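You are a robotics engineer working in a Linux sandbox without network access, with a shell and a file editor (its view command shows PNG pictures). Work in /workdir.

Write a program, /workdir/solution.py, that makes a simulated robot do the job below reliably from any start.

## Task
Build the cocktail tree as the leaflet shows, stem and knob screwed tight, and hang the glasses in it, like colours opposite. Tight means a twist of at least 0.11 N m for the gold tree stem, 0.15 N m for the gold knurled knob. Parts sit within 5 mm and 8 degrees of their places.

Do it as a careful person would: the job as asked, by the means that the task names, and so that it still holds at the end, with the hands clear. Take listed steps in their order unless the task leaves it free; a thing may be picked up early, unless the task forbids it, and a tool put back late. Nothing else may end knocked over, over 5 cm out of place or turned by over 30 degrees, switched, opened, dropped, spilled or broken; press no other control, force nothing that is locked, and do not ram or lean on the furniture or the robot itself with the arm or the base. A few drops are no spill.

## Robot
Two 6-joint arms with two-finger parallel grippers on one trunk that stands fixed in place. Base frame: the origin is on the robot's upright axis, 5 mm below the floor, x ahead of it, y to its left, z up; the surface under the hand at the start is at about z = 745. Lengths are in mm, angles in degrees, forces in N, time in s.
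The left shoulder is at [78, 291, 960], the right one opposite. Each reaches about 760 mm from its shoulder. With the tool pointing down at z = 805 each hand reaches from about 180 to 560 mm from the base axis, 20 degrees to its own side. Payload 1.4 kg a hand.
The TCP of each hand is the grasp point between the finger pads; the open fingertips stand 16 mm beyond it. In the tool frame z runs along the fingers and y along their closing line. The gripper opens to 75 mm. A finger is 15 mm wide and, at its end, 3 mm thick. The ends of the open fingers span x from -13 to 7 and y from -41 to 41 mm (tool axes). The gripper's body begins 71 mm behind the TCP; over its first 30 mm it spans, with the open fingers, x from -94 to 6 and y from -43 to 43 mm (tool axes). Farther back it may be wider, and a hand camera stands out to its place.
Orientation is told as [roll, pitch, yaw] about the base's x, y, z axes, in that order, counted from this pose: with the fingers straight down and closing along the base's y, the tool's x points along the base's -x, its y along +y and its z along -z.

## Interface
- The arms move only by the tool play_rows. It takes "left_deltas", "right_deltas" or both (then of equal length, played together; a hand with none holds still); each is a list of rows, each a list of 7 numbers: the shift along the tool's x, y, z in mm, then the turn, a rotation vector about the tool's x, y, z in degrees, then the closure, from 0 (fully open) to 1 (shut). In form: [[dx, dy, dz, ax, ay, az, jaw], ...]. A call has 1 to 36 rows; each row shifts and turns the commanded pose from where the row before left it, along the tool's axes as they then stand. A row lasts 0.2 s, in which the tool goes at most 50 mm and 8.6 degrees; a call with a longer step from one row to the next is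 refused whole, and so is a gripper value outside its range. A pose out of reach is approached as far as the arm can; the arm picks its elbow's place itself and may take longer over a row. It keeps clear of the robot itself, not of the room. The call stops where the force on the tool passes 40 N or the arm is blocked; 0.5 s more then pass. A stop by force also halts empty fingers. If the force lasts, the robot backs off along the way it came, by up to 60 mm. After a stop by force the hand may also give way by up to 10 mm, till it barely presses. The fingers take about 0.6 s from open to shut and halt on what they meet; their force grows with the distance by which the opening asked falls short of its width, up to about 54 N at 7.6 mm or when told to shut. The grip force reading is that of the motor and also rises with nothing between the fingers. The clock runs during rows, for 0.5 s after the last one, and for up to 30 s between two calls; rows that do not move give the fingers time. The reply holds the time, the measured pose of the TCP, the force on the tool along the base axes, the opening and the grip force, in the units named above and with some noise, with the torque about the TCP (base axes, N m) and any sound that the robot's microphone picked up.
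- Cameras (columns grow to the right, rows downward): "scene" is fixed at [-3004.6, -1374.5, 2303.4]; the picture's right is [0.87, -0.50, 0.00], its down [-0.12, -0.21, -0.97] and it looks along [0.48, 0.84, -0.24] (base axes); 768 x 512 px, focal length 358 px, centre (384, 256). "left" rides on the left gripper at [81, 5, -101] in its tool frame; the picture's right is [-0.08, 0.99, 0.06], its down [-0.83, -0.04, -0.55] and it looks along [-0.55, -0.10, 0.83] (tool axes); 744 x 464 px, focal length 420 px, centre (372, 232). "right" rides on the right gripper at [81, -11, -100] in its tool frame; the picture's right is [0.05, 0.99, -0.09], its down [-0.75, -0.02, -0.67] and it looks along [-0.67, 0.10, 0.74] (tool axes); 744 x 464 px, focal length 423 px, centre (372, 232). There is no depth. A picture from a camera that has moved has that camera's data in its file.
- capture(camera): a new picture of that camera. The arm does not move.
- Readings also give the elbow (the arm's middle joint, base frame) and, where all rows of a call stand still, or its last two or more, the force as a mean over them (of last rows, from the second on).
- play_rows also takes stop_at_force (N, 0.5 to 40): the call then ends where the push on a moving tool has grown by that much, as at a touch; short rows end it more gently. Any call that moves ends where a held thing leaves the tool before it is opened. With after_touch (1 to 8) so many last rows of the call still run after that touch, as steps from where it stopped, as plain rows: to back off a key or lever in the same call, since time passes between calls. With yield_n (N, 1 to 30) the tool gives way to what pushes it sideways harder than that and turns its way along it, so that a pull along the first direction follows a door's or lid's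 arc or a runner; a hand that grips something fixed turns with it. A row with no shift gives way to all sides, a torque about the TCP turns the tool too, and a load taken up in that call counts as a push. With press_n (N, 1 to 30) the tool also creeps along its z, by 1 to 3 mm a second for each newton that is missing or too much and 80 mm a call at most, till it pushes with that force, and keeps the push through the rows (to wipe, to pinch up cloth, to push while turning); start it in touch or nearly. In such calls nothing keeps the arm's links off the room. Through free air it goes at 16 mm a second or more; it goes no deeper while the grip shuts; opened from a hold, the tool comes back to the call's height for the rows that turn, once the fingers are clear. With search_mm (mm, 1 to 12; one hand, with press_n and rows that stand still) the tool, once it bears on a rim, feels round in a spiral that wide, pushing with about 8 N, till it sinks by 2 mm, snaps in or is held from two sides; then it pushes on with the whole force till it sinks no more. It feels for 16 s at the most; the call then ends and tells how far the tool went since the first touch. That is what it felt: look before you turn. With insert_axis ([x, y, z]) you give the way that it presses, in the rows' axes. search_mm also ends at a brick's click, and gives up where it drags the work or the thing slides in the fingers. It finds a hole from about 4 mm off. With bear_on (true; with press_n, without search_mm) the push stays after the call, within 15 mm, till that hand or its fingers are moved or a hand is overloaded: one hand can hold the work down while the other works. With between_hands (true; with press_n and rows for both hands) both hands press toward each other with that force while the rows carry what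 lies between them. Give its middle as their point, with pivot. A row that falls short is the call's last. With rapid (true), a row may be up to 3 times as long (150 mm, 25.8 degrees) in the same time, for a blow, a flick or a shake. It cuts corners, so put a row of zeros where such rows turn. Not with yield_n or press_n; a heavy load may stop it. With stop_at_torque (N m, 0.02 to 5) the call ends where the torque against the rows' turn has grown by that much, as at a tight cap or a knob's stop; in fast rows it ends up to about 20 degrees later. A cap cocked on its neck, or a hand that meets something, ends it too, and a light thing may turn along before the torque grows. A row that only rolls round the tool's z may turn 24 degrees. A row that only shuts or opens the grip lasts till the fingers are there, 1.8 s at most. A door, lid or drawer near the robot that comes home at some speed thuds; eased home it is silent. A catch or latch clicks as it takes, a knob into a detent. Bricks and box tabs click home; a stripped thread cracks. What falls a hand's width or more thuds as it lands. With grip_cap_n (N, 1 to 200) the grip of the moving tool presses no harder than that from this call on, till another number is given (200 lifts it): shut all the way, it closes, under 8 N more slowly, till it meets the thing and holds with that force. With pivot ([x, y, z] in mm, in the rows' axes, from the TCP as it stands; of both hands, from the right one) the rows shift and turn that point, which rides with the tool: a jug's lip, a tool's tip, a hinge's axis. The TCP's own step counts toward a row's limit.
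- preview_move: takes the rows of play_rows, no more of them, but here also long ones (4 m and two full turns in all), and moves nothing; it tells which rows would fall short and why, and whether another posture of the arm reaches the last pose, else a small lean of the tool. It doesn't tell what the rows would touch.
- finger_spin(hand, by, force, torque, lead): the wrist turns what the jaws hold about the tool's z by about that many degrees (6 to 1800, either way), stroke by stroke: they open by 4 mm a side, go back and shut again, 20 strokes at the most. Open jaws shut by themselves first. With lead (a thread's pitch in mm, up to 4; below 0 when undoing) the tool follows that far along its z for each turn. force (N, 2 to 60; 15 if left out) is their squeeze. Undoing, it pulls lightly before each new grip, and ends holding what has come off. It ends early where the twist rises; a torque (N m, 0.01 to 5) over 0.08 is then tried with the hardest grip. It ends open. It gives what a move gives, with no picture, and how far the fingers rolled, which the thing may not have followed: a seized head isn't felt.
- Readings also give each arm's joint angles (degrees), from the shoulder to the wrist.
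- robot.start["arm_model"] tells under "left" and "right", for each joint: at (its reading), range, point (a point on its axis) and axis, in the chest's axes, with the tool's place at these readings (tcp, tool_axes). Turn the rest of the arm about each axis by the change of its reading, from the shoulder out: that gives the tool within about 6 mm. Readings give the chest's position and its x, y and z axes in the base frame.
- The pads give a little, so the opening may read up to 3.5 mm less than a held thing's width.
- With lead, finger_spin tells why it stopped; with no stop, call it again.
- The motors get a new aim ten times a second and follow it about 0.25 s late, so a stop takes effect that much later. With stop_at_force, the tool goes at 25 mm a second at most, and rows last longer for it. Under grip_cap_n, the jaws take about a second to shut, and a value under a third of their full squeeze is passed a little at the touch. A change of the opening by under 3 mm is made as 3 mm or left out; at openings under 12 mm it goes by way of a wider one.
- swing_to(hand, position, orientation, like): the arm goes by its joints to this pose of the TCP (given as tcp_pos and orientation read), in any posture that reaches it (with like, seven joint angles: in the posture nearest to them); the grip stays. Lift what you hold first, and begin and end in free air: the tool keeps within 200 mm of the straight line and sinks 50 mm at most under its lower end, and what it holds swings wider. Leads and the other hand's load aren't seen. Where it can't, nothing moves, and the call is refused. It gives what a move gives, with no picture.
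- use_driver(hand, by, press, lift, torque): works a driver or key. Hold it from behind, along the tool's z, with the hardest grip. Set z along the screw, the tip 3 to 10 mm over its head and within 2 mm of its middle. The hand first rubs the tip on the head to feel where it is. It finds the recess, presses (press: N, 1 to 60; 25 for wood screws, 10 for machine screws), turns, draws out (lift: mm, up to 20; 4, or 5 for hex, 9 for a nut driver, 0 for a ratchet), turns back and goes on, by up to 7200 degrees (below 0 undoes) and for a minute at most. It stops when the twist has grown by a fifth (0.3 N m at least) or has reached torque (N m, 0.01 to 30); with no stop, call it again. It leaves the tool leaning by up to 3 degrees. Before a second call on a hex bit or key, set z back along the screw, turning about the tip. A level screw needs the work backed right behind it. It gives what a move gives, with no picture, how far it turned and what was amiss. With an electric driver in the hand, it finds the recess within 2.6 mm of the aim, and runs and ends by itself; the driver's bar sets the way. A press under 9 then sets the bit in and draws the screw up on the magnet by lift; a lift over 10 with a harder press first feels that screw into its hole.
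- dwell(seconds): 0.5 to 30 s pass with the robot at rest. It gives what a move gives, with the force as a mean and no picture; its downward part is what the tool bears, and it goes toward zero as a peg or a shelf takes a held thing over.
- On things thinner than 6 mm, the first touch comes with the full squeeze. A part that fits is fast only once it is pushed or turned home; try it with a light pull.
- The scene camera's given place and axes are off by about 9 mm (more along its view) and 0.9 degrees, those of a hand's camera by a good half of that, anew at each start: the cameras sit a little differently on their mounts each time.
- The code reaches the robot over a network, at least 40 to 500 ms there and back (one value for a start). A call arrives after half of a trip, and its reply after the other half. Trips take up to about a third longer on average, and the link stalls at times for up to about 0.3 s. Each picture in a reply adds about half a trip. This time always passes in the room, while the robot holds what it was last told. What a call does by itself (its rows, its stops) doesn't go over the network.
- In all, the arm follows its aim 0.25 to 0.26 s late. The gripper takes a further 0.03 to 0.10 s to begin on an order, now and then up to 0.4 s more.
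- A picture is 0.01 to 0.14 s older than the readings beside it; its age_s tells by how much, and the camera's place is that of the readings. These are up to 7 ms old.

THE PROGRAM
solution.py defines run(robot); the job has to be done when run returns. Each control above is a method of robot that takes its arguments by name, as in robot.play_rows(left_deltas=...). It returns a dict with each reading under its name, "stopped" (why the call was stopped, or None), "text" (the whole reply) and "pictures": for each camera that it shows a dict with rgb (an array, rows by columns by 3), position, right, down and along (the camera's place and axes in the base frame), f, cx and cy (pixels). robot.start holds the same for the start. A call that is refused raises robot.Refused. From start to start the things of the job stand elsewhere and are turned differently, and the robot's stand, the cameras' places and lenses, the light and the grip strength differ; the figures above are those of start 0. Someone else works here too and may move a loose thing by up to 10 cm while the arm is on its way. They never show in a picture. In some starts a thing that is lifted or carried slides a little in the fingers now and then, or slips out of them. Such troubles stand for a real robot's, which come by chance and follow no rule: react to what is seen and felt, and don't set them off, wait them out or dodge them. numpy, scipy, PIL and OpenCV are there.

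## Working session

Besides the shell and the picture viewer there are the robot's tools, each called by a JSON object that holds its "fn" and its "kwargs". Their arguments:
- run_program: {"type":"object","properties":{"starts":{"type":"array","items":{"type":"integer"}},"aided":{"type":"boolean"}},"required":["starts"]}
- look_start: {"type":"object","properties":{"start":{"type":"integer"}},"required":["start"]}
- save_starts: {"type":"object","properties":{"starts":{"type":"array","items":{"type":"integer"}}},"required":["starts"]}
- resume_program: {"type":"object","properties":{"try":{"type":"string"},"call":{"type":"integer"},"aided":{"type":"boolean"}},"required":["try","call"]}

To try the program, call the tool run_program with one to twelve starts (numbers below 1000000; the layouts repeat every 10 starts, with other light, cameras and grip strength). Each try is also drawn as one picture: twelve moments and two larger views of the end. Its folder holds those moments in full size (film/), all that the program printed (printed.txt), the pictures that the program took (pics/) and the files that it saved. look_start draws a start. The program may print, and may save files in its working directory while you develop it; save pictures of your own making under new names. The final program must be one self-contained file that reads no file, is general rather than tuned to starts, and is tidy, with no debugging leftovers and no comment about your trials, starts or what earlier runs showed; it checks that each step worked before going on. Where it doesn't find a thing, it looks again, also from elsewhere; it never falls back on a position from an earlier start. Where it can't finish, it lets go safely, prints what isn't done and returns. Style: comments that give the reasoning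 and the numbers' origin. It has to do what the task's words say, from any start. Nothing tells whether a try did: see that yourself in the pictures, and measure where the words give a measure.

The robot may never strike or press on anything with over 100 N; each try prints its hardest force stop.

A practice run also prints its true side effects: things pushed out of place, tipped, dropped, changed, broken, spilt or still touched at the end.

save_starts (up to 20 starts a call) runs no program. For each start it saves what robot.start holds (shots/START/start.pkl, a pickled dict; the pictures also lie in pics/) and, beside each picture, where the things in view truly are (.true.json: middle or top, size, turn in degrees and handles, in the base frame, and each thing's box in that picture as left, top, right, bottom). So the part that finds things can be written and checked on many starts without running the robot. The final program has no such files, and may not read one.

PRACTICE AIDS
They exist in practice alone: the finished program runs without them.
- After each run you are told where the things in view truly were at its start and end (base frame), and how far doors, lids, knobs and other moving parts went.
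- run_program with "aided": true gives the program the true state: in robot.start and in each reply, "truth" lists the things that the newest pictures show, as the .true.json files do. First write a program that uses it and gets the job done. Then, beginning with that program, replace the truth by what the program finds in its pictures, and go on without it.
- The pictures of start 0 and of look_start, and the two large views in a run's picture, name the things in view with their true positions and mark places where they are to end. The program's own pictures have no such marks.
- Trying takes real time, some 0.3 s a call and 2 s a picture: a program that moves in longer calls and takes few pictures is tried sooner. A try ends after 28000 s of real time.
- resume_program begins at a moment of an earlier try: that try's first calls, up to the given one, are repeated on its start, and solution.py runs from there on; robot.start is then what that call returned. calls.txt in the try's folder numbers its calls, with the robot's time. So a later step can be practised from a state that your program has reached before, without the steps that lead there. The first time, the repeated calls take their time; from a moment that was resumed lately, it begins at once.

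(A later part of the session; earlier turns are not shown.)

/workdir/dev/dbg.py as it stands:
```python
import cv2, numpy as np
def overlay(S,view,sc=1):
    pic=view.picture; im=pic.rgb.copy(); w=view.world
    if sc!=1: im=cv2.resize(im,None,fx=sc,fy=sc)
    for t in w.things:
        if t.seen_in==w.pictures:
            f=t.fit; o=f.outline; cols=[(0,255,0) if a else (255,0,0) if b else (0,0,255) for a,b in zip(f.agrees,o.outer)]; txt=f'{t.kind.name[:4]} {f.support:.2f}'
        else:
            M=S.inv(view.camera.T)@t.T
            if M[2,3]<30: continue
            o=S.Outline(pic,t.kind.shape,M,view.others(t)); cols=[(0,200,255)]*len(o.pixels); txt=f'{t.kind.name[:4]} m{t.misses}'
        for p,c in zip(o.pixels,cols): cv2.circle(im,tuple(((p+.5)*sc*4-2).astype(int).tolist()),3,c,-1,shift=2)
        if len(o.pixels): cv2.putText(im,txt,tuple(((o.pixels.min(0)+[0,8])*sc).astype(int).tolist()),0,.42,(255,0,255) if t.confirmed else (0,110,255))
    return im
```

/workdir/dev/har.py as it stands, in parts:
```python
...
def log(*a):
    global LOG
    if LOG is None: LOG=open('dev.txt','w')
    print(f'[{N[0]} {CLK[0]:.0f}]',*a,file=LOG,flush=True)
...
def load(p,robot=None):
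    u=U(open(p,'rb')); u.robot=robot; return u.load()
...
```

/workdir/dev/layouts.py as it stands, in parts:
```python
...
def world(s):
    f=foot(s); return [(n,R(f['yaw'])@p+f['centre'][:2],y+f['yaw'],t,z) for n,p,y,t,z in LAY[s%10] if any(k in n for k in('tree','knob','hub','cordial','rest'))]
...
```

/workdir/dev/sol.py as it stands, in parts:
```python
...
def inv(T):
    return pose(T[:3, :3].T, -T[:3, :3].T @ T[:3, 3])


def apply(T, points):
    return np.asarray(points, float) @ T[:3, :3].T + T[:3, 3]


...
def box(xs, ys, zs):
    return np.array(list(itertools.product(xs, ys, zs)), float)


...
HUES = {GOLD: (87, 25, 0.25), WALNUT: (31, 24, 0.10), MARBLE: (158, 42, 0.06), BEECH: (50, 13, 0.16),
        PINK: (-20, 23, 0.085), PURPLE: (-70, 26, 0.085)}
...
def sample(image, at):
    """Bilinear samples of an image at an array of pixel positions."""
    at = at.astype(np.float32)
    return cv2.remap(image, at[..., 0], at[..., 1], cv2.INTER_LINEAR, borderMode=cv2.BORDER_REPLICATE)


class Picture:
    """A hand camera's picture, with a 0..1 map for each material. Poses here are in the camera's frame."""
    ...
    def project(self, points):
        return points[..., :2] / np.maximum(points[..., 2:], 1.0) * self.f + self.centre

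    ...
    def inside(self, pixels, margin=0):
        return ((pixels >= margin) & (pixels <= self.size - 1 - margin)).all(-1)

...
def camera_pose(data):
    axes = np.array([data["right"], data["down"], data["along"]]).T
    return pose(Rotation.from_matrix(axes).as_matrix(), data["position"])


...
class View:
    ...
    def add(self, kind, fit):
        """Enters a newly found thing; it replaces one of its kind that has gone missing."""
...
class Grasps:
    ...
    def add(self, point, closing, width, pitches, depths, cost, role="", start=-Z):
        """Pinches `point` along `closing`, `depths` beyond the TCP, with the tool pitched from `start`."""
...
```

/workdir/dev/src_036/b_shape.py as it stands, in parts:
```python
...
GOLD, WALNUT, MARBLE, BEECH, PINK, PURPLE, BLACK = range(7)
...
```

```bash
cd /workdir/dev; cat har.py; cat ov2.py; cat ed.py; ls ../runs | tail -30; sed -n 262,268p ../src/j_build.py
```

```text
"""dev harness"""
import sys,os,pickle,time,traceback,functools,io
os.environ['OPENBLAS_NUM_THREADS']='1'
import sol as S
from sol import *
from dbg import overlay
cv2.setNumThreads(1)
np.set_printoptions(precision=1,suppress=True,linewidth=200)
LOG=None; N=[0]; CLK=[0]; TRUTH=[None]
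def log(*a):
    global LOG
    if LOG is None: LOG=open('dev.txt','w')
    print(f'[{N[0]} {CLK[0]:.0f}]',*a,file=LOG,flush=True)
def say(*a): print(f'[{N[0]}]',*a); log('##',*a)
class P(pickle.Pickler):
    def persistent_id(s,o):
        if isinstance(o,S.Kind): return S.KINDS.index(o)
        if isinstance(o,Wrap): return 'robot'
        if isinstance(o,S.Fit): return 'none'
class U(pickle.Unpickler):
    robot=None
    def persistent_load(s,i): return s.robot if i=='robot' else None if i=='none' else S.KINDS[i]
def dump(o,p):
    with open(p,'wb') as f: P(f).dump(o)
def load(p,robot=None):
    u=U(open(p,'rb')); u.robot=robot; return u.load()
def checkpoint(rig,tag=''):
    os.makedirs('ck',exist_ok=True); dump(rig,f'ck/{N[0]}.pkl'); log('CHECKPOINT',tag)
class Wrap:
    def __init__(s,robot): s._r=robot; s.start=robot.start; s.Refused=robot.Refused
    def __getattr__(s,name):
        def f(**k):
            r=getattr(s._r,name)(**k); N[0]+=1; CLK[0]=r.get('clock',CLK[0]); s.last=r
            if r.get('truth'): TRUTH[0]=r['truth']
            if name!='capture':
                h=k.get('hand') or ('left' if 'left_deltas' in k else 'right'); rows=k.get(h+'_deltas')
                log(h[0],*([len(rows),np.sum(rows,0)[:6],round(rows[-1][6],2)] if rows else []),{a:b for a,b in k.items() if 'deltas' not in a and a!='hand'} or '','->',np.array(r[h+'_tcp_pos']),np.array(r[h+'_orientation']),'F',np.array(r[h+'_contact_force']),'t',r[h+'_ft_torque'][2],'w',r[h+'_width'],r[h+'_gripper_force'],'STOP '+r['stopped'] if r['stopped'] else '',*[l for l in r['text'].split('\n') if not l.startswith(('left','right','chest','head','clock','truth'))])
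            return r
        return f
_see=S.World.see
def see(s,arm,data):
    os.makedirs('ov',exist_ok=True); n=s.pictures+1
    w,nw=s.white,s.not_white; s.white,s.not_white=w.astype(np.uint8),nw.astype(np.uint8)
    dump((s,arm,{**data,'rgb':cv2.imencode('.png',data['rgb'],[cv2.IMWRITE_PNG_COMPRESSION,1])[1]}),f'ov/{n}.pkl'); s.white,s.not_white=w,nw
    before={t:t.local.copy() for t in s.things}; t0=time.process_time()
    v=_see(s,arm,data)
    cv2.imwrite(f'ov/{n}.jpg',overlay(S,v)[...,::-1],[cv2.IMWRITE_JPEG_QUALITY,92])
    o=[]
    for t in s.things:
        nm=t.kind.name.replace('branch rest','rest')[:4]
        if t not in before: o.append(f'NEW {nm}{t.middle}')
        elif t is arm.held or norm(step_between(before[t],t.local))>4: o.append(f'{"HELD " if t is arm.held else ""}{nm}{step_between(before[t],t.local)}'+(f' s{t.fit.support:.2f}/{t.fit.share:.2f}' if t.seen_in==n else ' unseen'))
        elif t.misses: o.append(f'{nm} m{t.misses}')
    o+=[f'GONE {t.kind.name}' for t in before if t not in s.things]
    log(f'PIC {n} {arm.name[0]} {time.process_time()-t0:.1f}s',sum(t.seen_in==n for t in s.things),'; '.join(o))
    return v
def hook(): S.World.see=see
def trace(cls,*names):
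    for n in names:
        def mk(f,n):
            def g(s,*a,**k):
                log('>>',n,*[x.name if isinstance(x,(Arm,Kind)) else f'{x.kind.name}{x.middle}' if isinstance(x,Thing) else f'stop{x.rest[:3,3]}{x.release[:3,2]}' if isinstance(x,Stop) else x if isinstance(x,np.ndarray) and x.size<4 else '' for x in a]); return f(s,*a,**k)
            return g
        setattr(cls,n,mk(getattr(cls,n),n))
def resume(robot,run,call):
    N[0]=call; return load(f'/workdir/runs/{run}/ck/{call}.pkl',Wrap(robot))
def tr(name): return [(*[int(x) for x in t['centre']],int(t['yaw']),t['tilt']) for t in TRUTH[0] if name in t['name']]
def extra(r): return [l for l in r['text'].split('\n') if not l.startswith(('left','right','chest','head','clock','truth'))]
def alltrace():
    hook(); trace(Handler,'pick','put_down','look_anew','fetch'); trace(Builder,'draw_foot','set_aside','push','rake_in','ease_over','make_way','lay_down','verify')
    f=Builder.press_home
    def ph(s,arm,slot,*a):
        rel=lambda:np.r_[(inv(s.place_of(slot))@arm.held.T)[:3,3],(inv(s.place_of(slot))@arm.held.T)[:2,2]/DEG]
        b=rel(); r=f(s,arm,slot,*a); log('## press',slot,b,'->',rel(),r); return r
    Builder.press_home=ph
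def drive(robot,H=None,most=4):
    tr_=[]
    ns=Builder.next_step
    def step(s,*a): checkpoint(s); return ns(s,*a)
    Builder.next_step=step
    sb=Builder.setback
    def setback(s,t): log('## TROUBLE',t,[f'{f.name}:{f.lineno}' for f in traceback.extract_tb(t.__traceback__) if 'sol' in f.filename][2:]); print(N[0],end=' '); sb(s,t); tr_.append(len(s.tree)); assert tr_.count(len(s.tree))<most,'enough'
    Builder.setback=setback
    H=H or Builder(Wrap(robot))
    try: H.build(); H.finish()
    except AssertionError: pass
    except Exception: say(traceback.format_exc()[-300:])
    say('END',len(H.tree),'pics',H.world.pictures,'cpu',round(time.process_time()))
def startno(): return int(os.getcwd().split('start')[-1])
def until_stem():
    def f(*a): raise AssertionError
    Builder.insert=f
def tumble(robot,kinds):
    """lets parts go in odd poses just above the table, then has them set right again"""
    rng=np.random.default_rng(startno()); todo=list(kinds); state=[0]
    def step(s,free):
        w=s.world; held=next((a.held for a in s.arms if a.held),None)
        assert todo
        kind=todo[0]; s.find([kind],held)
        if s.site is None: s.choose_site(); w.reserved=[]
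        if state[0]==0:
            t=held or min(w.loose(kind),key=w.remoteness)
            def stops():
                o=[]
                for st in table_stops(w,t)[::3]:
                    R=rot(rng.uniform(0,360)*Z)@(rot(104*Y) if kind is BRANCH else rot(rng.uniform(50,70)*Y))
                    o.append(Stop(pose(R,[*st.rest[:2,3],w.height-(kind.shape.points@R[2]).min()])))
                return [x for x in o if w.table_margin(x.rest[None,:3,3])[0]>130]
            arm,st,tool=s.fetch(t,stops,s.arms,''); lk=Rig.look; Rig.look=lambda r,a:lk(r,a) if a.held else None
            try: s.put_down(arm,st,tool)
            finally: Rig.look=lk
            s.lost_at=t.middle; w.forget(t); s.move(arm,s.hover(arm,arm.T,up=60),10); state[0]=1; s.old=list(w.things); say('tumbled',kind.name)
        else:
            t=held or min([t for t in w.loose(kind)],key=lambda t:t.T[2,2]+2*(t in s.old)); say('found',kind.name,t.T[2,:3].round(2))
            if state[0]<5 and t.T[2,2]<.9:
                state[0]+=1
                s.put_down(*s.fetch(t,lambda:[x for x in table_stops(w,t) if x.release[2,2]>.9],s.arms,'seat'))
            say('set right',t.T[2,:3].round(2),t.misses); todo.pop(0); state[0]=0
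    Builder.next_step=step; S.PATIENCE=60; drive(robot,most=8)
def limit(n):
    ns=Builder.next_step
    def step(s,*a):
        assert N[0]<n; return ns(s,*a)
    Builder.next_step=step
"""ov2.py run.start:pic ..."""
import sys,cv2
from lm import mont
a=sys.argv[1:]; n=len(a)
mont([cv2.imread('/workdir/runs/%s/ov/%s.jpg'%tuple(x.replace('.','_start').split(':')))[...,::-1] for x in a],cols=3 if n>4 else 2,labels=a,sc=.66 if n>4 else 1)
def sub(f,*pairs):
    p=f'/workdir/src/{f}' if not f.startswith('/') else f
    import glob
    p=glob.glob(p+'*')[0]; s=open(p).read()
    for a,b in zip(pairs[::2],pairs[1::2]):
        if isinstance(a,tuple):
            i=s.index(a[0]); j=s.index(a[1],i) if a[1] else len(s); s=s[:i]+b+s[j:]
        else:
            assert s.count(a)==1,(s.count(a),a); s=s.replace(a,b)
    open(p,'w').write(s)
029_start24
029_start30
029_start38
029_start40
029_start49
029_start5
030_start38
031_start38
032_start38
033_start38
034_start12
034_start17
034_start18
034_start28
034_start48
034_start58
036_start103
036_start105
036_start108
036_start12
036_start17
036_start28
037_start103
037_start108
037_start28
037_start48
038_start110
038_start111
038_start114
038_start116
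                step[3:] += np.cross(unit((T[:3, 3] - arm.base) * [1, 1, 0]), Z)  # lean outward to reach it
            step[3:] *= norm(step[3:]) > 1.2
            if norm(step[:2]) < within and abs(step[2]) < 1.5 and not step[3:].any():
                break
            step[:3] *= 0.8 if norm(step[:3]) < 3 else 1
            self.move(arm, nudged(load, step) @ inv(arm.held.local), 6)
```

```bash
cd /workdir/dev; cat > rs.py <<'E'
import glob,sys,os
from har import *
for d in sorted(glob.glob('/workdir/runs/0[23]*')):
    cks=sorted(glob.glob(d+'/ck/*.pkl'),key=lambda p:int(os.path.basename(p)[:-4]))
    if len(cks)<3: continue
    o=[]
    for p in (cks[1],cks[len(cks)//2],cks[-1]):
        try:
            H=load(p); o.append([(t.confirmed,t.misses,len(t.seen_from)) for t in H.world.things if t.kind is REST])
        except Exception as e: o.append('err')
    print(os.path.basename(d),o)
E
python3 rs.py; sed -n 256,263p ../src/j_build.py
```

```text
022_start13 [[(np.True_, 0, 5)], [(np.True_, 0, 10)], [(np.True_, 0, 22)]]
022_start15 [[(np.True_, 0, 7)], [(np.True_, 0, 12)], [(np.True_, 0, 30)]]
022_start5 [[(np.True_, 0, 3)], [(np.True_, 0, 7)], [(np.True_, 0, 10)]]
022_start6 [[(np.True_, 0, 11)], [(np.True_, 0, 26)], [(np.True_, 0, 59)]]
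022_start7 [[(np.True_, 0, 6)], [(np.True_, 0, 15)], [(np.True_, 0, 51)]]
022_start9 [[(np.True_, 0, 6)], [(np.True_, 0, 59)], [(np.True_, 0, 123)]]
023_start1 [[(np.True_, 0, 6)], [(np.True_, 0, 19)], [(np.True_, 0, 44)]]
023_start13 [[(np.True_, 0, 5)], [(np.True_, 0, 23)], [(np.True_, 0, 44)]]
023_start2 [[(np.True_, 0, 6)], [(np.True_, 0, 38)], [(np.True_, 0, 48)]]
023_start5 [[(np.True_, 0, 7)], [(np.True_, 0, 8)], [(np.True_, 0, 11)]]
023_start7 [[(np.True_, 0, 6)], [(np.True_, 0, 28)], [(np.True_, 0, 86)]]
023_start8 [[(np.True_, 0, 4)], [(np.True_, 0, 28)], [(np.True_, 0, 61)]]
025_start15 [[(np.True_, 0, 7)], [(np.True_, 0, 27)], [(np.True_, 0, 55)]]
025_start21 [[(np.True_, 0, 7)], [(np.True_, 0, 22)], [(np.True_, 0, 85)]]
025_start26 [[(np.True_, 0, 5)], [(np.True_, 0, 22)], [(np.True_, 0, 45)]]
025_start3 [[(np.True_, 0, 5)], [(np.True_, 0, 25)], [(np.True_, 0, 44)]]
025_start33 [[(np.True_, 0, 2)], [(np.True_, 0, 18)], [(np.True_, 0, 81)]]
025_start37 [[(np.True_, 0, 3)], [(np.True_, 0, 36)], [(np.True_, 0, 72)]]
025_start4 [[(np.True_, 0, 5)], [(np.True_, 0, 51)], [(np.True_, 0, 107)]]
025_start9 [[(np.True_, 0, 6)], [(np.True_, 0, 44)], [(np.True_, 0, 92)]]
027_start16 [[(np.True_, 0, 4)], [(np.True_, 0, 15)], [(np.True_, 0, 24)]]
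027_start18 [[(np.True_, 0, 9)], [(np.True_, 0, 27)], [(np.True_, 0, 64)]]
027_start28 [[(np.True_, 0, 10)], [(np.True_, 0, 28)], [(np.True_, 0, 44)]]
027_start5 [[(np.True_, 0, 7)], [(np.True_, 0, 14)], [(np.True_, 0, 15)]]
027_start6 [[(np.True_, 0, 4)], [(np.True_, 0, 18)], [(np.True_, 0, 65)]]
027_start7 [[(np.True_, 0, 4)], [(np.True_, 0, 8)], [(np.True_, 0, 17)]]
028_start12 [[(np.True_, 0, 10)], [(np.True_, 0, 44)], [(np.True_, 0, 59)]]
028_start18 [[(np.True_, 0, 9)], [(np.True_, 0, 22)], [(np.True_, 0, 36)]]
028_start25 [[(np.True_, 0, 8)], [(np.True_, 0, 8)], [(np.True_, 0, 10)]]
028_start5 [[(np.True_, 0, 5)], [(np.True_, 0, 9)], [(np.True_, 0, 10)]]
029_start0 [[(np.True_, 0, 7)], [(np.True_, 0, 44)], [(np.True_, 0, 71)]]
029_start16 [[(np.True_, 0, 6)], [(np.True_, 0, 39)], [(np.True_, 0, 61)]]
029_start21 [[(np.True_, 0, 6)], [(np.True_, 0, 21)], [(np.True_, 0, 57)]]
029_start24 [[(np.True_, 0, 6)], [(np.True_, 0, 44)], [(np.True_, 0, 68)]]
029_start30 [[(np.True_, 0, 9)], [(np.True_, 0, 29)], [(np.True_, 0, 92)]]
029_start38 [[(np.True_, 0, 7)], [(np.True_, 0, 19)], [(np.True_, 0, 19)]]
029_start40 [[(np.True_, 0, 4)], [(np.True_, 0, 35)], [(np.True_, 0, 71)]]
029_start49 [[(np.True_, 0, 6)], [(np.True_, 0, 27)], [(np.True_, 0, 51)]]
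029_start5 [[(np.True_, 0, 3)], [(np.True_, 0, 26)], [(np.True_, 0, 66)]]
031_start38 [[(np.True_, 0, 12)], [(np.True_, 0, 17)], [(np.True_, 0, 29)]]
032_start38 [[(np.True_, 0, 17)], [(np.True_, 0, 17)], [(np.True_, 0, 17)]]
034_start12 [[(np.True_, 0, 9)], [(np.True_, 0, 16)], [(np.True_, 0, 25)]]
034_start17 [[(np.True_, 0, 8)], [(np.True_, 0, 47)], [(np.True_, 0, 129)]]
034_start18 [[(np.True_, 0, 9)], [(np.True_, 0, 15)], [(np.True_, 0, 145)]]
034_start28 [[(np.True_, 0, 9)], [(np.True_, 0, 16)], [(np.True_, 0, 18)]]
034_start48 [[(np.True_, 0, 9)], [(np.True_, 0, 18)], [(np.True_, 0, 20)]]
034_start58 [[(np.True_, 0, 7)], [(np.True_, 0, 16)], [(np.True_, 0, 17)]]
036_start103 [[(np.True_, 0, 8)], [(np.True_, 0, 8)], [(np.True_, 0, 9)]]
036_start105 [[(np.True_, 0, 7)], [(np.True_, 0, 42)], [(np.True_, 0, 92)]]
036_start108 [[(np.True_, 0, 8)], [(np.True_, 0, 27)], [(np.True_, 0, 27)]]
036_start12 [[(np.True_, 0, 7)], [(np.True_, 0, 17)], [(np.True_, 0, 22)]]
036_start17 [[(np.True_, 0, 9)], [(np.True_, 0, 29)], [(np.True_, 0, 93)]]
036_start28 [[(np.True_, 0, 9)], [(np.True_, 0, 9)], [(np.True_, 0, 9)]]
037_start103 [[(np.True_, 0, 7)], [(np.True_, 0, 30)], [(np.True_, 0, 81)]]
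037_start108 [[(np.True_, 0, 8)], [(np.True_, 0, 33)], [(np.True_, 0, 97)]]
037_start28 [[(np.True_, 0, 12)], [(np.True_, 0, 41)], [(np.True_, 0, 140)]]
037_start48 [[(np.True_, 0, 9)], [(np.True_, 0, 17)], [(np.True_, 0, 67)]]
038_start110 [[(np.True_, 0, 7)], [(np.True_, 0, 36)], [(np.True_, 0, 68)]]
038_start111 [[], [], [(np.True_, 0, 14)]]
038_start114 [[(np.True_, 0, 5)], [(np.True_, 0, 35)], [(np.True_, 0, 68)]]
038_start116 [[(np.True_, 0, 6)], [(np.True_, 0, 28)], [(np.True_, 0, 56)]]
    def steer(self, arm, T, within):
        """Brings the load to T. Small turns are left alone, since each one upsets the position again."""
        for _ in range(9):
            load = arm.held.T
            step = step_between(load, self.aligned(arm, arm.T, T) @ arm.held.local)
            while np.isinf(reach_cost(arm.joints_for(nudged(load, step) @ inv(arm.held.local)))) and norm(step[3:]) < 12:
                step[3:] += np.cross(unit((T[:3, 3] - arm.base) * [1, 1, 0]), Z)  # lean outward to reach it
            step[3:] *= norm(step[3:]) > 1.2
```

```bash
cd /workdir/dev; grep -n "rest" ../runs/038_start111/dev.txt | cut -c1-200 | head -20; cat > rh.py <<'E'
"""hue of the beech rest across runs"""
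import glob,sys,os
from har import *
for d in sorted(glob.glob('/workdir/runs/0[23]*')):
    cks=sorted(glob.glob(d+'/ck/*.pkl'),key=lambda p:int(os.path.basename(p)[:-4]))
    if len(cks)<3 or not os.path.exists(d+'/ov/3.pkl'): continue
    try: H=load(cks[-1])
    except Exception: continue
    T=[t for t in H.world.things if t.kind is REST][0].T
    o={'left':[],'right':[]}
    for n in range(1,14):
        try: w,arm,data=load(f'{d}/ov/{n}.pkl')
        except Exception as e: continue
        data['rgb']=cv2.imdecode(data['rgb'],1)
        whites=list(arm.whites); p=Picture(data,whites)
        C=camera_pose(data)
        pts=apply(inv(C)@T,box(np.linspace(-105,105,30),np.linspace(-15,15,5),[24]))
        px=p.project(pts); ok=p.inside(px,3)&(pts[:,2]>30)
        if ok.mean()<.5: continue
        sm=cv2.GaussianBlur(p.rgb.astype(np.float32),(0,0),.9); v=sample(sm,px[ok][None])[0]
        a=np.log((v[:,0]+6)/(v[:,1]+6)); b=np.log((v[:,1]+6)/(v[:,2]+6)); wh=np.median(whites,0)
        hue=np.degrees(np.arctan2(b-wh[1],a-wh[0])); ch=np.hypot(a-wh[0],b-wh[1]); k=ch>.1
        if k.sum()>20: o[arm.name].append((np.median(hue[k]),np.median(ch[k])*100,np.median(v[k].max(1))))
    print(os.path.basename(d),*[(k[0],np.median(v,0).round().astype(int).tolist()) for k,v in o.items() if v])
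E
python3 rh.py
```

```text
998:[903 1497] PIC 152 l 1.7s 11 bran m1; NEW rest[518.  157.4 751. ]; NEW bran[ 885.5 -204.   745.5]
999:[903 1497] >> look_anew branch rest[518.  157.4 751. ]
022_start13 ('l', [57, 32, 191]) ('r', [57, 42, 183])
022_start15 ('l', [55, 27, 254]) ('r', [56, 28, 252])
022_start5 ('l', [61, 39, 232]) ('r', [64, 31, 171])
022_start6 ('l', [42, 29, 160]) ('r', [45, 33, 187])
022_start7 ('l', [55, 23, 246]) ('r', [55, 32, 181])
022_start9 ('l', [61, 37, 209]) ('r', [62, 40, 188])
023_start1 ('l', [64, 33, 223]) ('r', [64, 34, 190])
023_start13 ('l', [57, 33, 192]) ('r', [57, 42, 181])
023_start2 ('l', [43, 27, 197]) ('r', [45, 33, 228])
023_start5 ('l', [61, 36, 241])
023_start7 ('l', [56, 23, 245]) ('r', [55, 32, 182])
023_start8 ('l', [47, 35, 214]) ('r', [53, 41, 153])
025_start15 ('l', [55, 26, 254]) ('r', [56, 28, 254])
025_start21 ('l', [48, 30, 216]) ('r', [49, 31, 163])
025_start26 ('l', [52, 30, 207]) ('r', [55, 29, 219])
025_start3 ('l', [56, 34, 205]) ('r', [57, 40, 184])
025_start33 ('l', [43, 30, 182]) ('r', [50, 31, 195])
025_start37 ('l', [57, 31, 211]) ('r', [53, 29, 185])
025_start4 ('l', [45, 36, 122]) ('r', [57, 44, 158])
025_start9 ('l', [61, 38, 206]) ('r', [62, 41, 189])
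027_start16 ('l', [55, 32, 173]) ('r', [53, 13, 21])
027_start18 ('l', [57, 32, 235])
027_start28 ('l', [50, 32, 194]) ('r', [55, 36, 132])
027_start5 ('l', [61, 35, 238])
027_start6 ('l', [41, 28, 167]) ('r', [45, 33, 176])
027_start7 ('l', [56, 22, 247]) ('r', [55, 32, 183])
028_start12 ('r', [62, 39, 196])
028_start18 ('l', [55, 33, 223]) ('r', [56, 38, 137])
028_start25 ('l', [59, 33, 242]) ('r', [56, 22, 249])
028_start5 ('l', [61, 37, 239])
029_start0 ('l', [52, 35, 168])
029_start16 ('l', [56, 33, 201]) ('r', [52, 13, 21])
029_start21 ('l', [48, 32, 218]) ('r', [52, 29, 242])
029_start24 ('l', [46, 31, 186]) ('r', [53, 32, 156])
029_start30 ('l', [56, 35, 170]) ('r', [30, 12, 20])
029_start38 ('l', [58, 37, 187]) ('r', [56, 36, 174])
029_start40 ('l', [60, 36, 182]) ('r', [58, 37, 179])
029_start49 ('l', [54, 25, 208]) ('r', [58, 33, 218])
029_start5 ('l', [61, 35, 241])
034_start12 ('r', [62, 40, 176])
034_start17 ('l', [45, 21, 209]) ('r', [50, 25, 199])
034_start18 ('l', [58, 32, 236])
034_start28 ('l', [50, 33, 193]) ('r', [52, 36, 136])
034_start48 ('l', [62, 44, 192]) ('r', [63, 43, 164])
034_start58 ('l', [52, 35, 216]) ('r', [46, 14, 27])
036_start103 ('l', [49, 31, 171])
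036_start105 ('l', [56, 33, 190]) ('r', [53, 13, 25])
036_start108 ('l', [50, 32, 191]) ('r', [55, 40, 200])
036_start12 ('r', [62, 41, 167])
036_start17 ('l', [46, 23, 216]) ('r', [50, 26, 215])
036_start28 ('l', [50, 32, 192]) ('r', [52, 38, 140])
037_start103 ('l', [49, 31, 140])
037_start108 ('l', [50, 32, 193]) ('r', [55, 36, 203])
037_start28 ('l', [50, 32, 197]) ('r', [52, 37, 138])
037_start48 ('l', [62, 44, 188]) ('r', [63, 42, 162])
038_start110 ('l', [59, 39, 175]) ('r', [55, 34, 207])
038_start111 ('l', [67, 32, 175]) ('r', [65, 30, 187])
038_start114 ('l', [54, 37, 134]) ('r', [47, 33, 173])
038_start116 ('l', [56, 37, 189]) ('r', [55, 31, 185])
```

```bash
cd /workdir/dev; cat > rh.py <<'E'
"""hue of the materials across runs"""
import glob,sys,os
from har import *
seen=set(); R={}
for d in sorted(glob.glob('/workdir/runs/0[23]*'))[::-1]:
    st=int(d.split('start')[-1])
    if st in seen or not os.path.exists(d+'/ov/16.pkl'): continue
    o={}
    for n in range(5,24,1):
        try: w,arm,data=load(f'{d}/ov/{n}.pkl')
        except Exception as e: continue
        data['rgb']=cv2.imdecode(data['rgb'],1)
        whites=list(arm.whites); p=Picture(data,whites)
        arm.read=camera_pose(data)@inv(arm.told_mount); C=arm.camera.T
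        sm=cv2.GaussianBlur(p.rgb.astype(np.float32),(0,0),.9); wh=np.median(whites,0)
        for t in w.things:
            if not t.confirmed or t.misses: continue
            pts=apply(inv(C)@t.T,t.kind.bulk[::3]); px=p.project(pts); ok=p.inside(px,3)&(pts[:,2]>30)&(pts[:,2]<500)
            if ok.mean()<.5: continue
            v=sample(sm,px[ok][None])[0]
            a=np.log((v[:,0]+6)/(v[:,1]+6)); b=np.log((v[:,1]+6)/(v[:,2]+6))
            hue=np.degrees(np.arctan2(b-wh[1],a-wh[0])); ch=np.hypot(a-wh[0],b-wh[1]); m=HUES[t.kind.colour]
            hue=(hue-m[0]+180)%360-180+m[0]
            k=(ch>m[2]*(1.7 if t.kind.colour==GOLD else 1))&(abs(hue-m[0])<55)&(v.max(1)>25)
            if k.mean()>.3: o.setdefault(t.kind.colour,[]).append((*np.percentile(hue[k],[15,50,85]),np.median(ch[k])*100))
    if not o: continue
    seen.add(st); R[st]={k:np.median(v,0) for k,v in o.items()}
    print(st,*[f'{k}:{R[st][k].round().astype(int).tolist()}' for k in sorted(o)])
for k in HUES:
    a=np.array([r[k] for r in R.values() if k in r]); print(k,HUES[k],a.mean(0),a.std(0),a.min(0),a.max(0))
E
python3 rh.py; grep -n "GOLD, " ../src/b_shape.py ../src/a_base.py | head
```

```text
116 0:[70, 73, 74, 77] 1:[22, 30, 39, 19] 2:[158, 163, 167, 12] 3:[53, 54, 56, 33] 4:[-28, -27, -24, 60] 5:[-71, -69, -64, 53]
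114 0:[73, 75, 76, 84] 1:[29, 44, 46, 28] 2:[164, 172, 176, 14] 3:[51, 53, 70, 36] 4:[-26, -25, -23, 48]
111 0:[75, 77, 79, 72] 1:[31, 34, 38, 16] 2:[154, 161, 163, 17] 4:[-34, -27, -19, 53] 5:[-74, -71, -63, 39]
110 0:[73, 75, 78, 83] 1:[32, 38, 44, 25] 2:[151, 156, 160, 16] 3:[56, 58, 62, 37] 5:[-70, -68, -63, 55]
48 0:[72, 75, 79, 78] 1:[39, 42, 45, 26] 2:[151, 159, 163, 14] 3:[60, 61, 68, 44] 4:[-25, -23, -17, 55] 5:[-68, -66, -61, 61]
28 0:[72, 74, 76, 93] 1:[30, 36, 41, 19] 2:[149, 159, 163, 16] 3:[48, 50, 70, 33] 4:[-21, -18, -14, 55] 5:[-73, -70, -64, 57]
108 0:[69, 71, 73, 75] 1:[18, 22, 25, 24] 2:[153, 160, 164, 12] 3:[48, 51, 67, 36] 4:[-24, -17, -12, 50] 5:[-69, -68, -62, 57]
103 0:[72, 74, 75, 81] 1:[39, 44, 49, 25] 3:[46, 49, 54, 30] 4:[-26, -21, -17, 61] 5:[-67, -62, -55, 33]
17 0:[69, 71, 72, 73] 1:[15, 23, 28, 21] 2:[164, 169, 174, 11] 3:[43, 47, 48, 30] 4:[-16, -12, -10, 45] 5:[-71, -69, -62, 51]
12 0:[73, 74, 75, 84] 1:[36, 39, 42, 31] 2:[151, 156, 158, 15] 3:[61, 62, 64, 41] 4:[-35, -30, -26, 57] 5:[-71, -69, -66, 57]
105 0:[69, 71, 73, 75] 1:[27, 31, 35, 27] 2:[146, 157, 162, 13] 4:[-34, -29, -27, 53] 5:[-74, -71, -63, 48]
58 0:[69, 72, 73, 73] 1:[22, 26, 29, 22] 2:[146, 155, 159, 14] 3:[46, 51, 60, 36] 4:[-29, -24, -14, 59] 5:[-70, -68, -62, 54]
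18 0:[69, 71, 72, 74] 1:[23, 28, 31, 23] 2:[159, 168, 172, 12] 3:[54, 56, 68, 37] 4:[-25, -17, -12, 50] 5:[-69, -67, -61, 56]
5 0:[71, 73, 74, 84] 1:[36, 40, 44, 33] 2:[138, 147, 153, 15] 3:[59, 61, 65, 37] 4:[-38, -29, -25, 57] 5:[-70, -66, -59, 55]
49 0:[72, 74, 75, 78] 1:[8, 15, 26, 17] 2:[156, 168, 174, 12] 3:[56, 57, 59, 32] 4:[-21, -16, -13, 40] 5:[-70, -68, -62, 53]
40 0:[72, 75, 76, 79] 1:[23, 29, 35, 23] 2:[150, 156, 161, 15] 3:[56, 60, 62, 36] 4:[-29, -27, -23, 52] 5:[-70, -67, -61, 57]
38 0:[70, 73, 74, 74] 1:[28, 32, 36, 22] 2:[158, 167, 173, 11] 3:[55, 58, 67, 39] 4:[-22, -20, -17, 62] 5:[-70, -67, -62, 64]
30 0:[74, 75, 76, 85] 1:[23, 29, 33, 21] 2:[154, 167, 172, 13] 3:[53, 56, 60, 36] 4:[-28, -17, -12, 52] 5:[-69, -68, -62, 61]
24 0:[66, 70, 72, 71] 1:[20, 25, 29, 22] 2:[156, 165, 170, 12] 3:[44, 46, 60, 32] 4:[-22, -18, -15, 46]
21 0:[67, 69, 75, 72] 1:[29, 33, 38, 29] 2:[144, 154, 159, 10] 3:[46, 49, 51, 32] 4:[-27, -23, -18, 45] 5:[-70, -69, -61, 68]
16 0:[68, 71, 73, 72] 1:[27, 32, 36, 20] 2:[136, 148, 153, 12] 3:[53, 55, 57, 31] 4:[-29, -27, -24, 59] 5:[-71, -68, -62, 46]
0 0:[74, 76, 78, 92] 1:[22, 29, 35, 23] 2:[161, 167, 170, 16] 3:[50, 53, 55, 33] 4:[-24, -18, -16, 60] 5:[-72, -69, -63, 55]
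25 0:[72, 74, 76, 77] 1:[18, 22, 26, 27] 2:[158, 167, 173, 9] 3:[57, 59, 62, 35] 4:[-25, -23, -20, 54] 5:[-69, -67, -61, 52]
7 0:[76, 78, 80, 77] 1:[40, 46, 50, 22] 2:[152, 158, 162, 14] 3:[51, 54, 61, 28] 4:[-31, -29, -22, 54] 5:[-73, -71, -65, 50]
6 0:[72, 74, 75, 77] 1:[31, 36, 40, 22] 2:[152, 156, 159, 13] 3:[38, 41, 46, 30] 4:[-29, -25, -22, 57] 5:[-71, -69, -63, 45]
9 0:[75, 79, 80, 96] 1:[45, 50, 54, 23] 2:[146, 153, 159, 15] 3:[60, 61, 62, 40] 4:[-30, -24, -20, 41] 5:[-71, -69, -65, 49]
4 0:[74, 76, 77, 89] 1:[26, 30, 33, 17] 2:[157, 162, 165, 17] 3:[42, 46, 65, 34] 4:[-32, -31, -29, 78] 5:[-76, -68, -64, 47]
37 0:[70, 71, 73, 72] 1:[27, 35, 43, 17] 2:[147, 161, 166, 14] 3:[54, 57, 73, 29] 4:[-21, -19, -11, 54] 5:[-72, -70, -64, 42]
33 0:[66, 68, 70, 71] 1:[22, 28, 33, 22] 2:[160, 168, 173, 11] 3:[40, 42, 44, 28] 4:[-19, -16, -10, 59] 5:[-70, -68, -62, 65]
3 0:[71, 74, 75, 82] 1:[25, 29, 32, 20] 2:[156, 160, 163, 14] 3:[54, 56, 65, 38] 4:[-17, -14, -8, 58] 5:[-69, -66, -60, 53]
26 0:[72, 75, 77, 85] 1:[29, 37, 42, 32] 2:[158, 164, 170, 12] 3:[53, 55, 59, 30] 4:[-24, -22, -20, 56] 5:[-68, -67, -61, 59]
15 0:[69, 72, 73, 72] 1:[37, 40, 42, 29] 2:[143, 151, 155, 14] 3:[50, 53, 65, 30] 4:[-30, -26, -20, 53] 5:[-70, -67, -64, 43]
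8 0:[72, 75, 77, 80] 1:[16, 23, 27, 24] 2:[161, 165, 167, 13] 3:[45, 47, 66, 39] 4:[-25, -23, -16, 47] 5:[-69, -68, -65, 73]
2 0:[67, 70, 72, 62] 2:[155, 168, 171, 13] 3:[41, 43, 46, 29] 4:[-22, -21, -15, 66]
13 0:[68, 71, 75, 85] 1:[31, 35, 38, 20] 2:[156, 162, 164, 15] 3:[55, 57, 63, 41] 4:[-28, -27, -25, 63] 5:[-73, -72, -68, 45]
1 0:[74, 76, 77, 77] 1:[42, 47, 51, 23] 2:[149, 156, 160, 14] 3:[61, 63, 68, 34] 4:[-35, -31, -24, 59] 5:[-72, -69, -64, 42]
0 (87, 25, 0.25) [71.  73.4 75.2 78.6] [2.6 2.5 2.3 7.2] [65.7 68.4 70.3 61.7] [75.9 78.8 80.1 96.3]
1 (31, 24, 0.1) [27.7 33.1 37.6 23.2] [8.2 7.9 7.5 4.3] [ 7.9 14.9 25.3 15.8] [45.3 49.8 53.6 33.5]
2 (158, 42, 0.06) [152.8 160.7 165.   13.4] [6.7 6.2 6.2 1.9] [135.8 147.3 152.6   8.6] [164.1 172.1 176.2  16.7]
3 (50, 13, 0.16) [51.1 53.5 60.8 34.2] [6.2 5.9 7.2 4.1] [37.6 41.1 44.1 28.2] [60.8 63.3 72.7 43.8]
4 (-20, 23, 0.085) [-26.7 -22.7 -18.3  54.9] [5.1 5.1 5.4 7.1] [-38.2 -31.2 -29.5  40.2] [-15.8 -12.2  -7.9  77.6]
5 (-70, 26, 0.085) [-70.6 -68.2 -62.6  52.9] [1.8 1.7 2.2 8.4] [-75.7 -71.6 -67.7  33.5] [-67.  -62.4 -55.4  73.1]
../src/b_shape.py:5:GOLD, WALNUT, MARBLE, BEECH, PINK, PURPLE, BLACK = range(7)
```

```bash
cd /workdir/dev; grep -n "TROUBLE\|## press\|STOP" ../runs/038_start111/dev.txt | cut -c1-220 | head -30; cat lg.sh; cat tw.py; sed -n 1,154p ../src/e_arm.py | grep -n "twist" 
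```

```text
111:[101 189] l 34 [ -28.   364.6 -402.9    6.8    1.1 -173.6] 1.0  -> [ 405.8 -132.   933.8] [-14.4 -45.6 -72.4] F [-3.3  2.5 -0.5] t -0.01 w 0.0 39.5 STOP stopped in row 8 (left hand): the held thing left the tool; the
112:[101 189] ## TROUBLE the left arm was stopped on its way: stopped in row 8 (left hand): the held thing left the tool; the commanded pose is now the measured one ['set_aside:2150', 'put_down:1957', 'go:1795', 'travel:
303:[262 433] ## press ('stem', 0) [-0.6 -0.1 14.6  0.4 -0.2] -> [ 1.2  0.9  5.   0.  -0.3] True
402:[361 604] r 4 [ 1.5  0.3  0.   0.1  0.  20. ] 1.0  -> [ 498.9 -194.   891.9] [-2.  -7.9 38.5] F [ 0.3 -0.2 -1.2] t 0.01 w 0.0 19.7 STOP stopped in row 4 (right hand): the held thing left the tool; the commanded pose 
424:[380 632] ## TROUBLE the stem was not felt to get tight ['screw:2465']
438:[393 656] r 4 [ 1.4  0.3 -0.2  0.1 -0.  20. ] 1.0  -> [ 495.8 -201.9  897.1] [-1.1 -7.2 28.6] F [-9.4 -1.4 -2.3] t -0.04 w 8.4 0.0 STOP stopped in row 2 (right hand): the held thing left the tool; the commanded pose 
456:[408 682] ## TROUBLE the stem was not felt to get tight ['screw:2465']
483:[434 730] r 4 [ 1.3  0.3 -0.3  0.1 -0.  20. ] 1.0  -> [ 497.6 -209.8  897.5] [ 0.  -7.7  8.1] F [-9.1 -2.2 -3. ] t -0.03 w 0.0 40.2 STOP stopped in row 1 (right hand): the held thing left the tool; the commanded pose
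520:[465 780] ## press ('hub', 0) [-0.2  0.7 37.4  0.5 -0.1] -> [-0.9 -0.8  0.7  0.6 -0.2] True
554:[494 826] ## press ('knob', 0) [-0.1  0.1 13.1  0.7 -0. ] -> [ 0.9  0.1  6.2 -0.7 -0.2] True
766:[698 1162] ## press ('branch', 3) [ 0.7 -0.2 23.5 -0.7  0.9] -> [ 1.4  0.6 17.1 -1.3  0. ] False
785:[716 1185] ## press ('branch', 3) [ 1.8  0.2 23.3 -0.7 -0.1] -> [ 5.1  2.  -7.4 -2.4 -1.7] True
820:[750 1223] ## press ('branch', 3) [-0.2 -0.8 22.8  0.   0.1] -> [ 0.6 -0.2 -1.7 -1.3 -0.6] True
878:[800 1307] ## press ('branch', 0) [-0.3 -0.  22.8  0.6 -0.1] -> [ 1.2 -0.1 -0.   0.2 -0.2] True
902:[820 1342] l 2 [0. 0. 0. 0. 0. 0.] 1.0 {'grip_cap_n': 200} -> [567.2 284.3 778.3] [ -8.4  11.3 104.5] F [ 1.9  1.  -0.1] t 0.01 w 20.2 0.1 STOP stopped in row 1 (left hand): the force on the tool passed its limit at 
905:[822 1345] ## TROUBLE the fingers did not close properly on the branch ['fit:2399', 'fetch:1989', 'pick:1905']
912:[825 1356] ## TROUBLE the branch cannot be taken as planned ['fit:2399', 'fetch:1989', 'pick:1900', 'approach:1879']
957:[864 1429] ## press ('branch', 2) [ 0.6 -0.2 23.4 -0.1  0.6] -> [ 0.6  1.1 -0.2 -0.4  0.5] True
1067:[963 1593] ## press ('branch', 1) [ 0.   0.5 23.2 -0.2 -0.4] -> [-0.1  0.1 -0.1 -0.3 -0.3] True
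1102:[993 1635] ## press ('glass', 3) [-1.2  0.2 29.4  0.3  0.2] -> [ 1.5  1.8 -2.  -0.4 -0.3] True
1135:[1021 1677] ## press ('glass', 0) [-0.1 -0.6 30.3  0.6  0.1] -> [ 0.8  0.4 -0.8  0.7  0.1] True
1166:[1047 1716] ## press ('glass', 2) [-0.5 -0.7 31.6 -0.  -0.2] -> [ 0.5  0.1 -2.3 -0.1 -0.3] True
1194:[1070 1752] ## TROUBLE the tree is not where it was ['fit:2400', 'insert:2320']
1209:[1082 1774] ## press ('glass', 1) [-0.6  0.5 31.3 -0.4 -0.2] -> [-0.7  0.  -1.6 -0.5 -0.3] True
# lg.sh RUN from to [grep]
awk -v a=$2 -v b=$3 '{n=substr($1,2)+0} n>=a && n<=b' /workdir/runs/$1/dev.txt | grep -E "${4:-.}" | sed 's/  */ /g; s/\[ /[/g; s/ \]/]/g; s/-\?0\. /0 /g' | cut -c1-${W:-200}
import re,glob,sys,numpy as np
for f in sorted(glob.glob('../runs/0[23][0-9]_*/dev.txt'))+sorted(glob.glob('../runs/04*/dev.txt')):
    if f<'../runs/'+sys.argv[1]: continue
    out=[]; cur=[]; prev=None
    for l in open(f):
        m=re.search(r'\] ([lr]) (\d+) \[([^\]]*)\] 1.0 +-> .* t (\S+) w (\S+) (\S+)',l)
        small=m and abs(float(m.group(3).split()[-1])-2)<.15 and int(m.group(2))==2 and 20<float(m.group(5))<37
        if small:
            if not cur and prev: cur=[prev]
            cur.append(tuple(map(float,m.group(4,5,6))))
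        else:
            if len(cur)>2: out.append(('S' if cur[0][1]>30 else 'K')+f'{cur[0][2]:.0f}N:'+','.join(f'{100*c[0]:.0f}' for c in cur))
            cur=[]
        prev=tuple(map(float,m.group(4,5,6))) if m else None
    if out: print(f[8:-8],*out)
82:        self.opening, self.twist = reply[self.name + "_width"], reply[self.name + "_ft_torque"][2]
```

```bash
cd /workdir/dev; python3 tw.py 023 | cut -c1-260; W=150 bash lg.sh 038_start111 334 362 | sed 's/\[[^]]*\] 1.0 ->/->/' | cut -c1-120
```

```text
023_start1 S16N:41,28,34 K53N:33,26,31
023_start13 S18N:28,17,21,21,23,34,37 K57N:36,44,59
023_start2 S14N:27,35,31 K54N:26,22,23,30,41
023_start7 S17N:30,32,29 K52N:39,28,37
023_start8 S16N:32,30,29 K58N:38,46,47
025_start15 S16N:22,28,26 K51N:36,29,42
025_start21 S16N:24,14,12,6 S17N:18,13,22,37,29 K52N:23,33,35
025_start26 S17N:21,14,22,21,26,26,34 K60N:20,20,16,45,34
025_start3 S15N:25,33,45 K58N:40,31,24
025_start33 S16N:24,20,17,18,14,8 S14N:19,19,22,24,6 S16N:31,28,27 K57N:49,55,52
025_start37 S15N:27,47,28 K52N:18,26,14,34,27,30
025_start4 S17N:34,28,31 K60N:22,27,17,18,31,23,43
025_start9 S14N:37,21,23 K50N:27,32,34
029_start0 S15N:30,29,31 K54N:53,58,34
029_start16 S17N:44,34,53 K60N:35,45,47
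029_start21 S16N:31,26,27 K52N:50,52,53
029_start24 S18N:33,37,32 K60N:31,30,30
029_start30 S15N:27,22,20,27,33 K54N:39,50,45
029_start40 S16N:26,21,18,24,11 S18N:25,15,15,26,39 K54N:20,16,22,24,35,46
029_start49 S15N:19,15,22,38,35 K50N:25,27,31,40
029_start5 S17N:30,25,19 K52N:41,21,23,27,30,43
034_start17 S17N:23,16,24,24,28,28 K52N:56,35,52
034_start18 S17N:23,12,15,18,29,39
036_start105 S16N:26,25,12,21,20,36 K51N:40,41,42
036_start17 S15N:28,33,29 K52N:28,27,33,27,35
037_start103 S15N:11,6,4 S19N:42,30,31 K57N:48,50,54
037_start108 S16N:29,24,19,23,30,31 K58N:25,24,32,29
037_start28 S15N:19,16,30,38 K58N:28,23,27,29,37
038_start110 S17N:36,26,26 K54N:42,38,42
038_start111 S16N:28,22,18,22,15,8 K52N:26,20,40
038_start114 S14N:26,29,28 K60N:18,23,26,35,42
038_start116 S13N:18,14,11 S13N:18,16,15,28,19,32 K60N:34,39,49
[334 558] r 4 -> [472.6 -209.2 891.6] [-0.2 -1.9 8.5] F [-7.6 -2.9 0.6] t 0.05 w 35.0 15.4 
[335 560] r 4 -> [471.2 -209.1 891.8] [0.4 -2. -11.5] F [-7.5 -2.8 0.] t 0.07 w 35.0 15.3 
[336 561] r 4 -> [471.3 -211. 892.6] [0.9 -1.8 -31.7] F [8.4 1.4 0.3] t 0.09 w 35.0 15.3 
[337 562] r 4 -> [469.8 -210 892.3] [1.2 -1.6 -52.] F [-2.7 -1.3 0.9] t 0.06 w 35.0 15.5 
[338 564] r 4 -> [468.3 -206.9 892.6] [1.6 -1.1 -71.9] F [2.3 -1.2 1.] t 0.04 w 35.0 15.4 
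[339 565] r 1 [0 0 0 0 0 0.] 0.2 -> [467.4 -205.7 893.1] [1.7 -0.3 -72.] F [-0.3 -0.2 -1.3] t 0.05 w 60.1 0.0 
[340 568] r 14 [-13.4 -1. 1.8 -0.4 0.1 -180.1] 0.2 {'rapid': True} -> [474.8 -203.1 891.9] [-1.1 -0.5 107.6] F [4.1 0.8 
[341 571] r 2 [0 0 0 0 0 0.] 1.0 {'grip_cap_n': 18} -> [476. -202.7 890.9] [-1.9 -0.5 107.8] F [-0.7 -0.6 -0.4] t 0.01 w
[342 573] r 4 -> [475.8 -206.2 890.3] [-1.3 -0.7 88.] F [-8. -3.6 -1.1] t 0.07 w 35.0 15.6 
[343 574] r 4 -> [476.2 -206. 890.8] [-1.5 -1.4 68.6] F [8. 1.2 0.] t 0.06 w 35.0 14.7 
[344 576] r 4 -> [475.5 -207.7 890.6] [-1. -1.8 48.4] F [4.9 0.2 0.6] t 0.03 w 35.0 15.0 
[345 577] r 4 -> [474.4 -209.9 890.4] [-0.3 -1.9 28.2] F [10.1 1.3 0.5] t 0.08 w 35.0 14.8 
[346 578] r 4 -> [472.7 -209.6 890.6] [0.1 -1.7 8.3] F [4.9 0.2 0.6] t 0.11 w 35.0 14.8 
[347 580] r 4 -> [471.2 -209.6 890.6] [0.3 -1.6 -11.6] F [-0.5 -0.2 0.7] t 0.08 w 35.0 15.4 
[348 582] r 4 -> [469.8 -208.8 891.] [0.9 -1.6 -31.5] F [-1.8 -1.5 1.] t 0.05 w 35.0 15.0 
[349 583] r 4 -> [469.2 -209.2 891.3] [1.2 -1.2 -51.7] F [1.5 -0.8 -0.3] t 0.06 w 35.0 15.6 
[350 584] r 4 -> [468.6 -206.9 891.5] [1.8 -1.1 -71.1] F [2.8 -0.1 1.1] t 0.21 w 35.0 14.8 
[351 586] r 1 [0 0 0 0 0 0.] 0.2 -> [467.5 -206.5 891.8] [1.5 -0.7 -71.5] F [-0.5 -0.5 -0.6] t 0.06 w 60.1 0.1 
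[352 589] r 13 [-13.4 -0.9 1.8 -0.4 0.1 -180.1] 0.2 {'rapid': True} -> [475.1 -204.5 889.7] [-1.3 -0.6 107.8] F [-2.7 -0
[353 592] r 2 [0 0 0 0 0 0.] 1.0 {'grip_cap_n': 18} -> [476. -203.5 890.3] [-1.8 -0.5 108.] F [-1.2 -0.6 0.3] t 0.02 w 3
[354 593] r 4 -> [476.4 -203.7 890.2] [-1.6 -0.8 89.9] F [0.8 -0.9 -0.1] t 0.28 w 35.6 16.5 
[355 594] r 2 -> [477.1 -203.9 890.5] [-1.5 -1. 87.5] F [7.1 1.1 1.5] t 0.22 w 35.4 16.6 
[356 595] r 2 -> [476.6 -203.9 890.1] [-1.1 -0.9 85.8] F [-1.5 -1.9 -1.2] t 0.18 w 35.4 16.6 
[357 596] r 2 -> [477.3 -202.5 890.4] [-1.4 -1.2 83.2] F [8.3 2.9 0.8] t 0.22 w 35.3 16.2 
[358 597] r 2 -> [476.1 -202.4 890.] [-1.4 -1.2 81.3] F [-6.5 -2.5 0.1] t 0.15 w 35.1 15.3 
[359 599] r 2 -> [478.1 -203. 890.5] [-1.6 -1.4 79.2] F [7.6 1.7 -0.6] t 0.08 w 35.0 14.8 
[360 601] r 4 -> [481.2 -201.7 890.8] [-1.6 -3.1 59.6] F [7.7 2.7 1.] t 0.11 w 34.6 15.5 
[361 604] r 4 -> [498.9 -194. 891.9] [-2. -7.9 38.5] F [0.3 -0.2 -1.2] t 0.01 w 0.0 19.7 STOP stopped in row 4 (right ha
[362 606] r 4 -> [492.6 -199.7 892.8] [0.8 -6.3 18.5] F [1.2 1. -5.] t 0.04 w 0.0 19.0 
```

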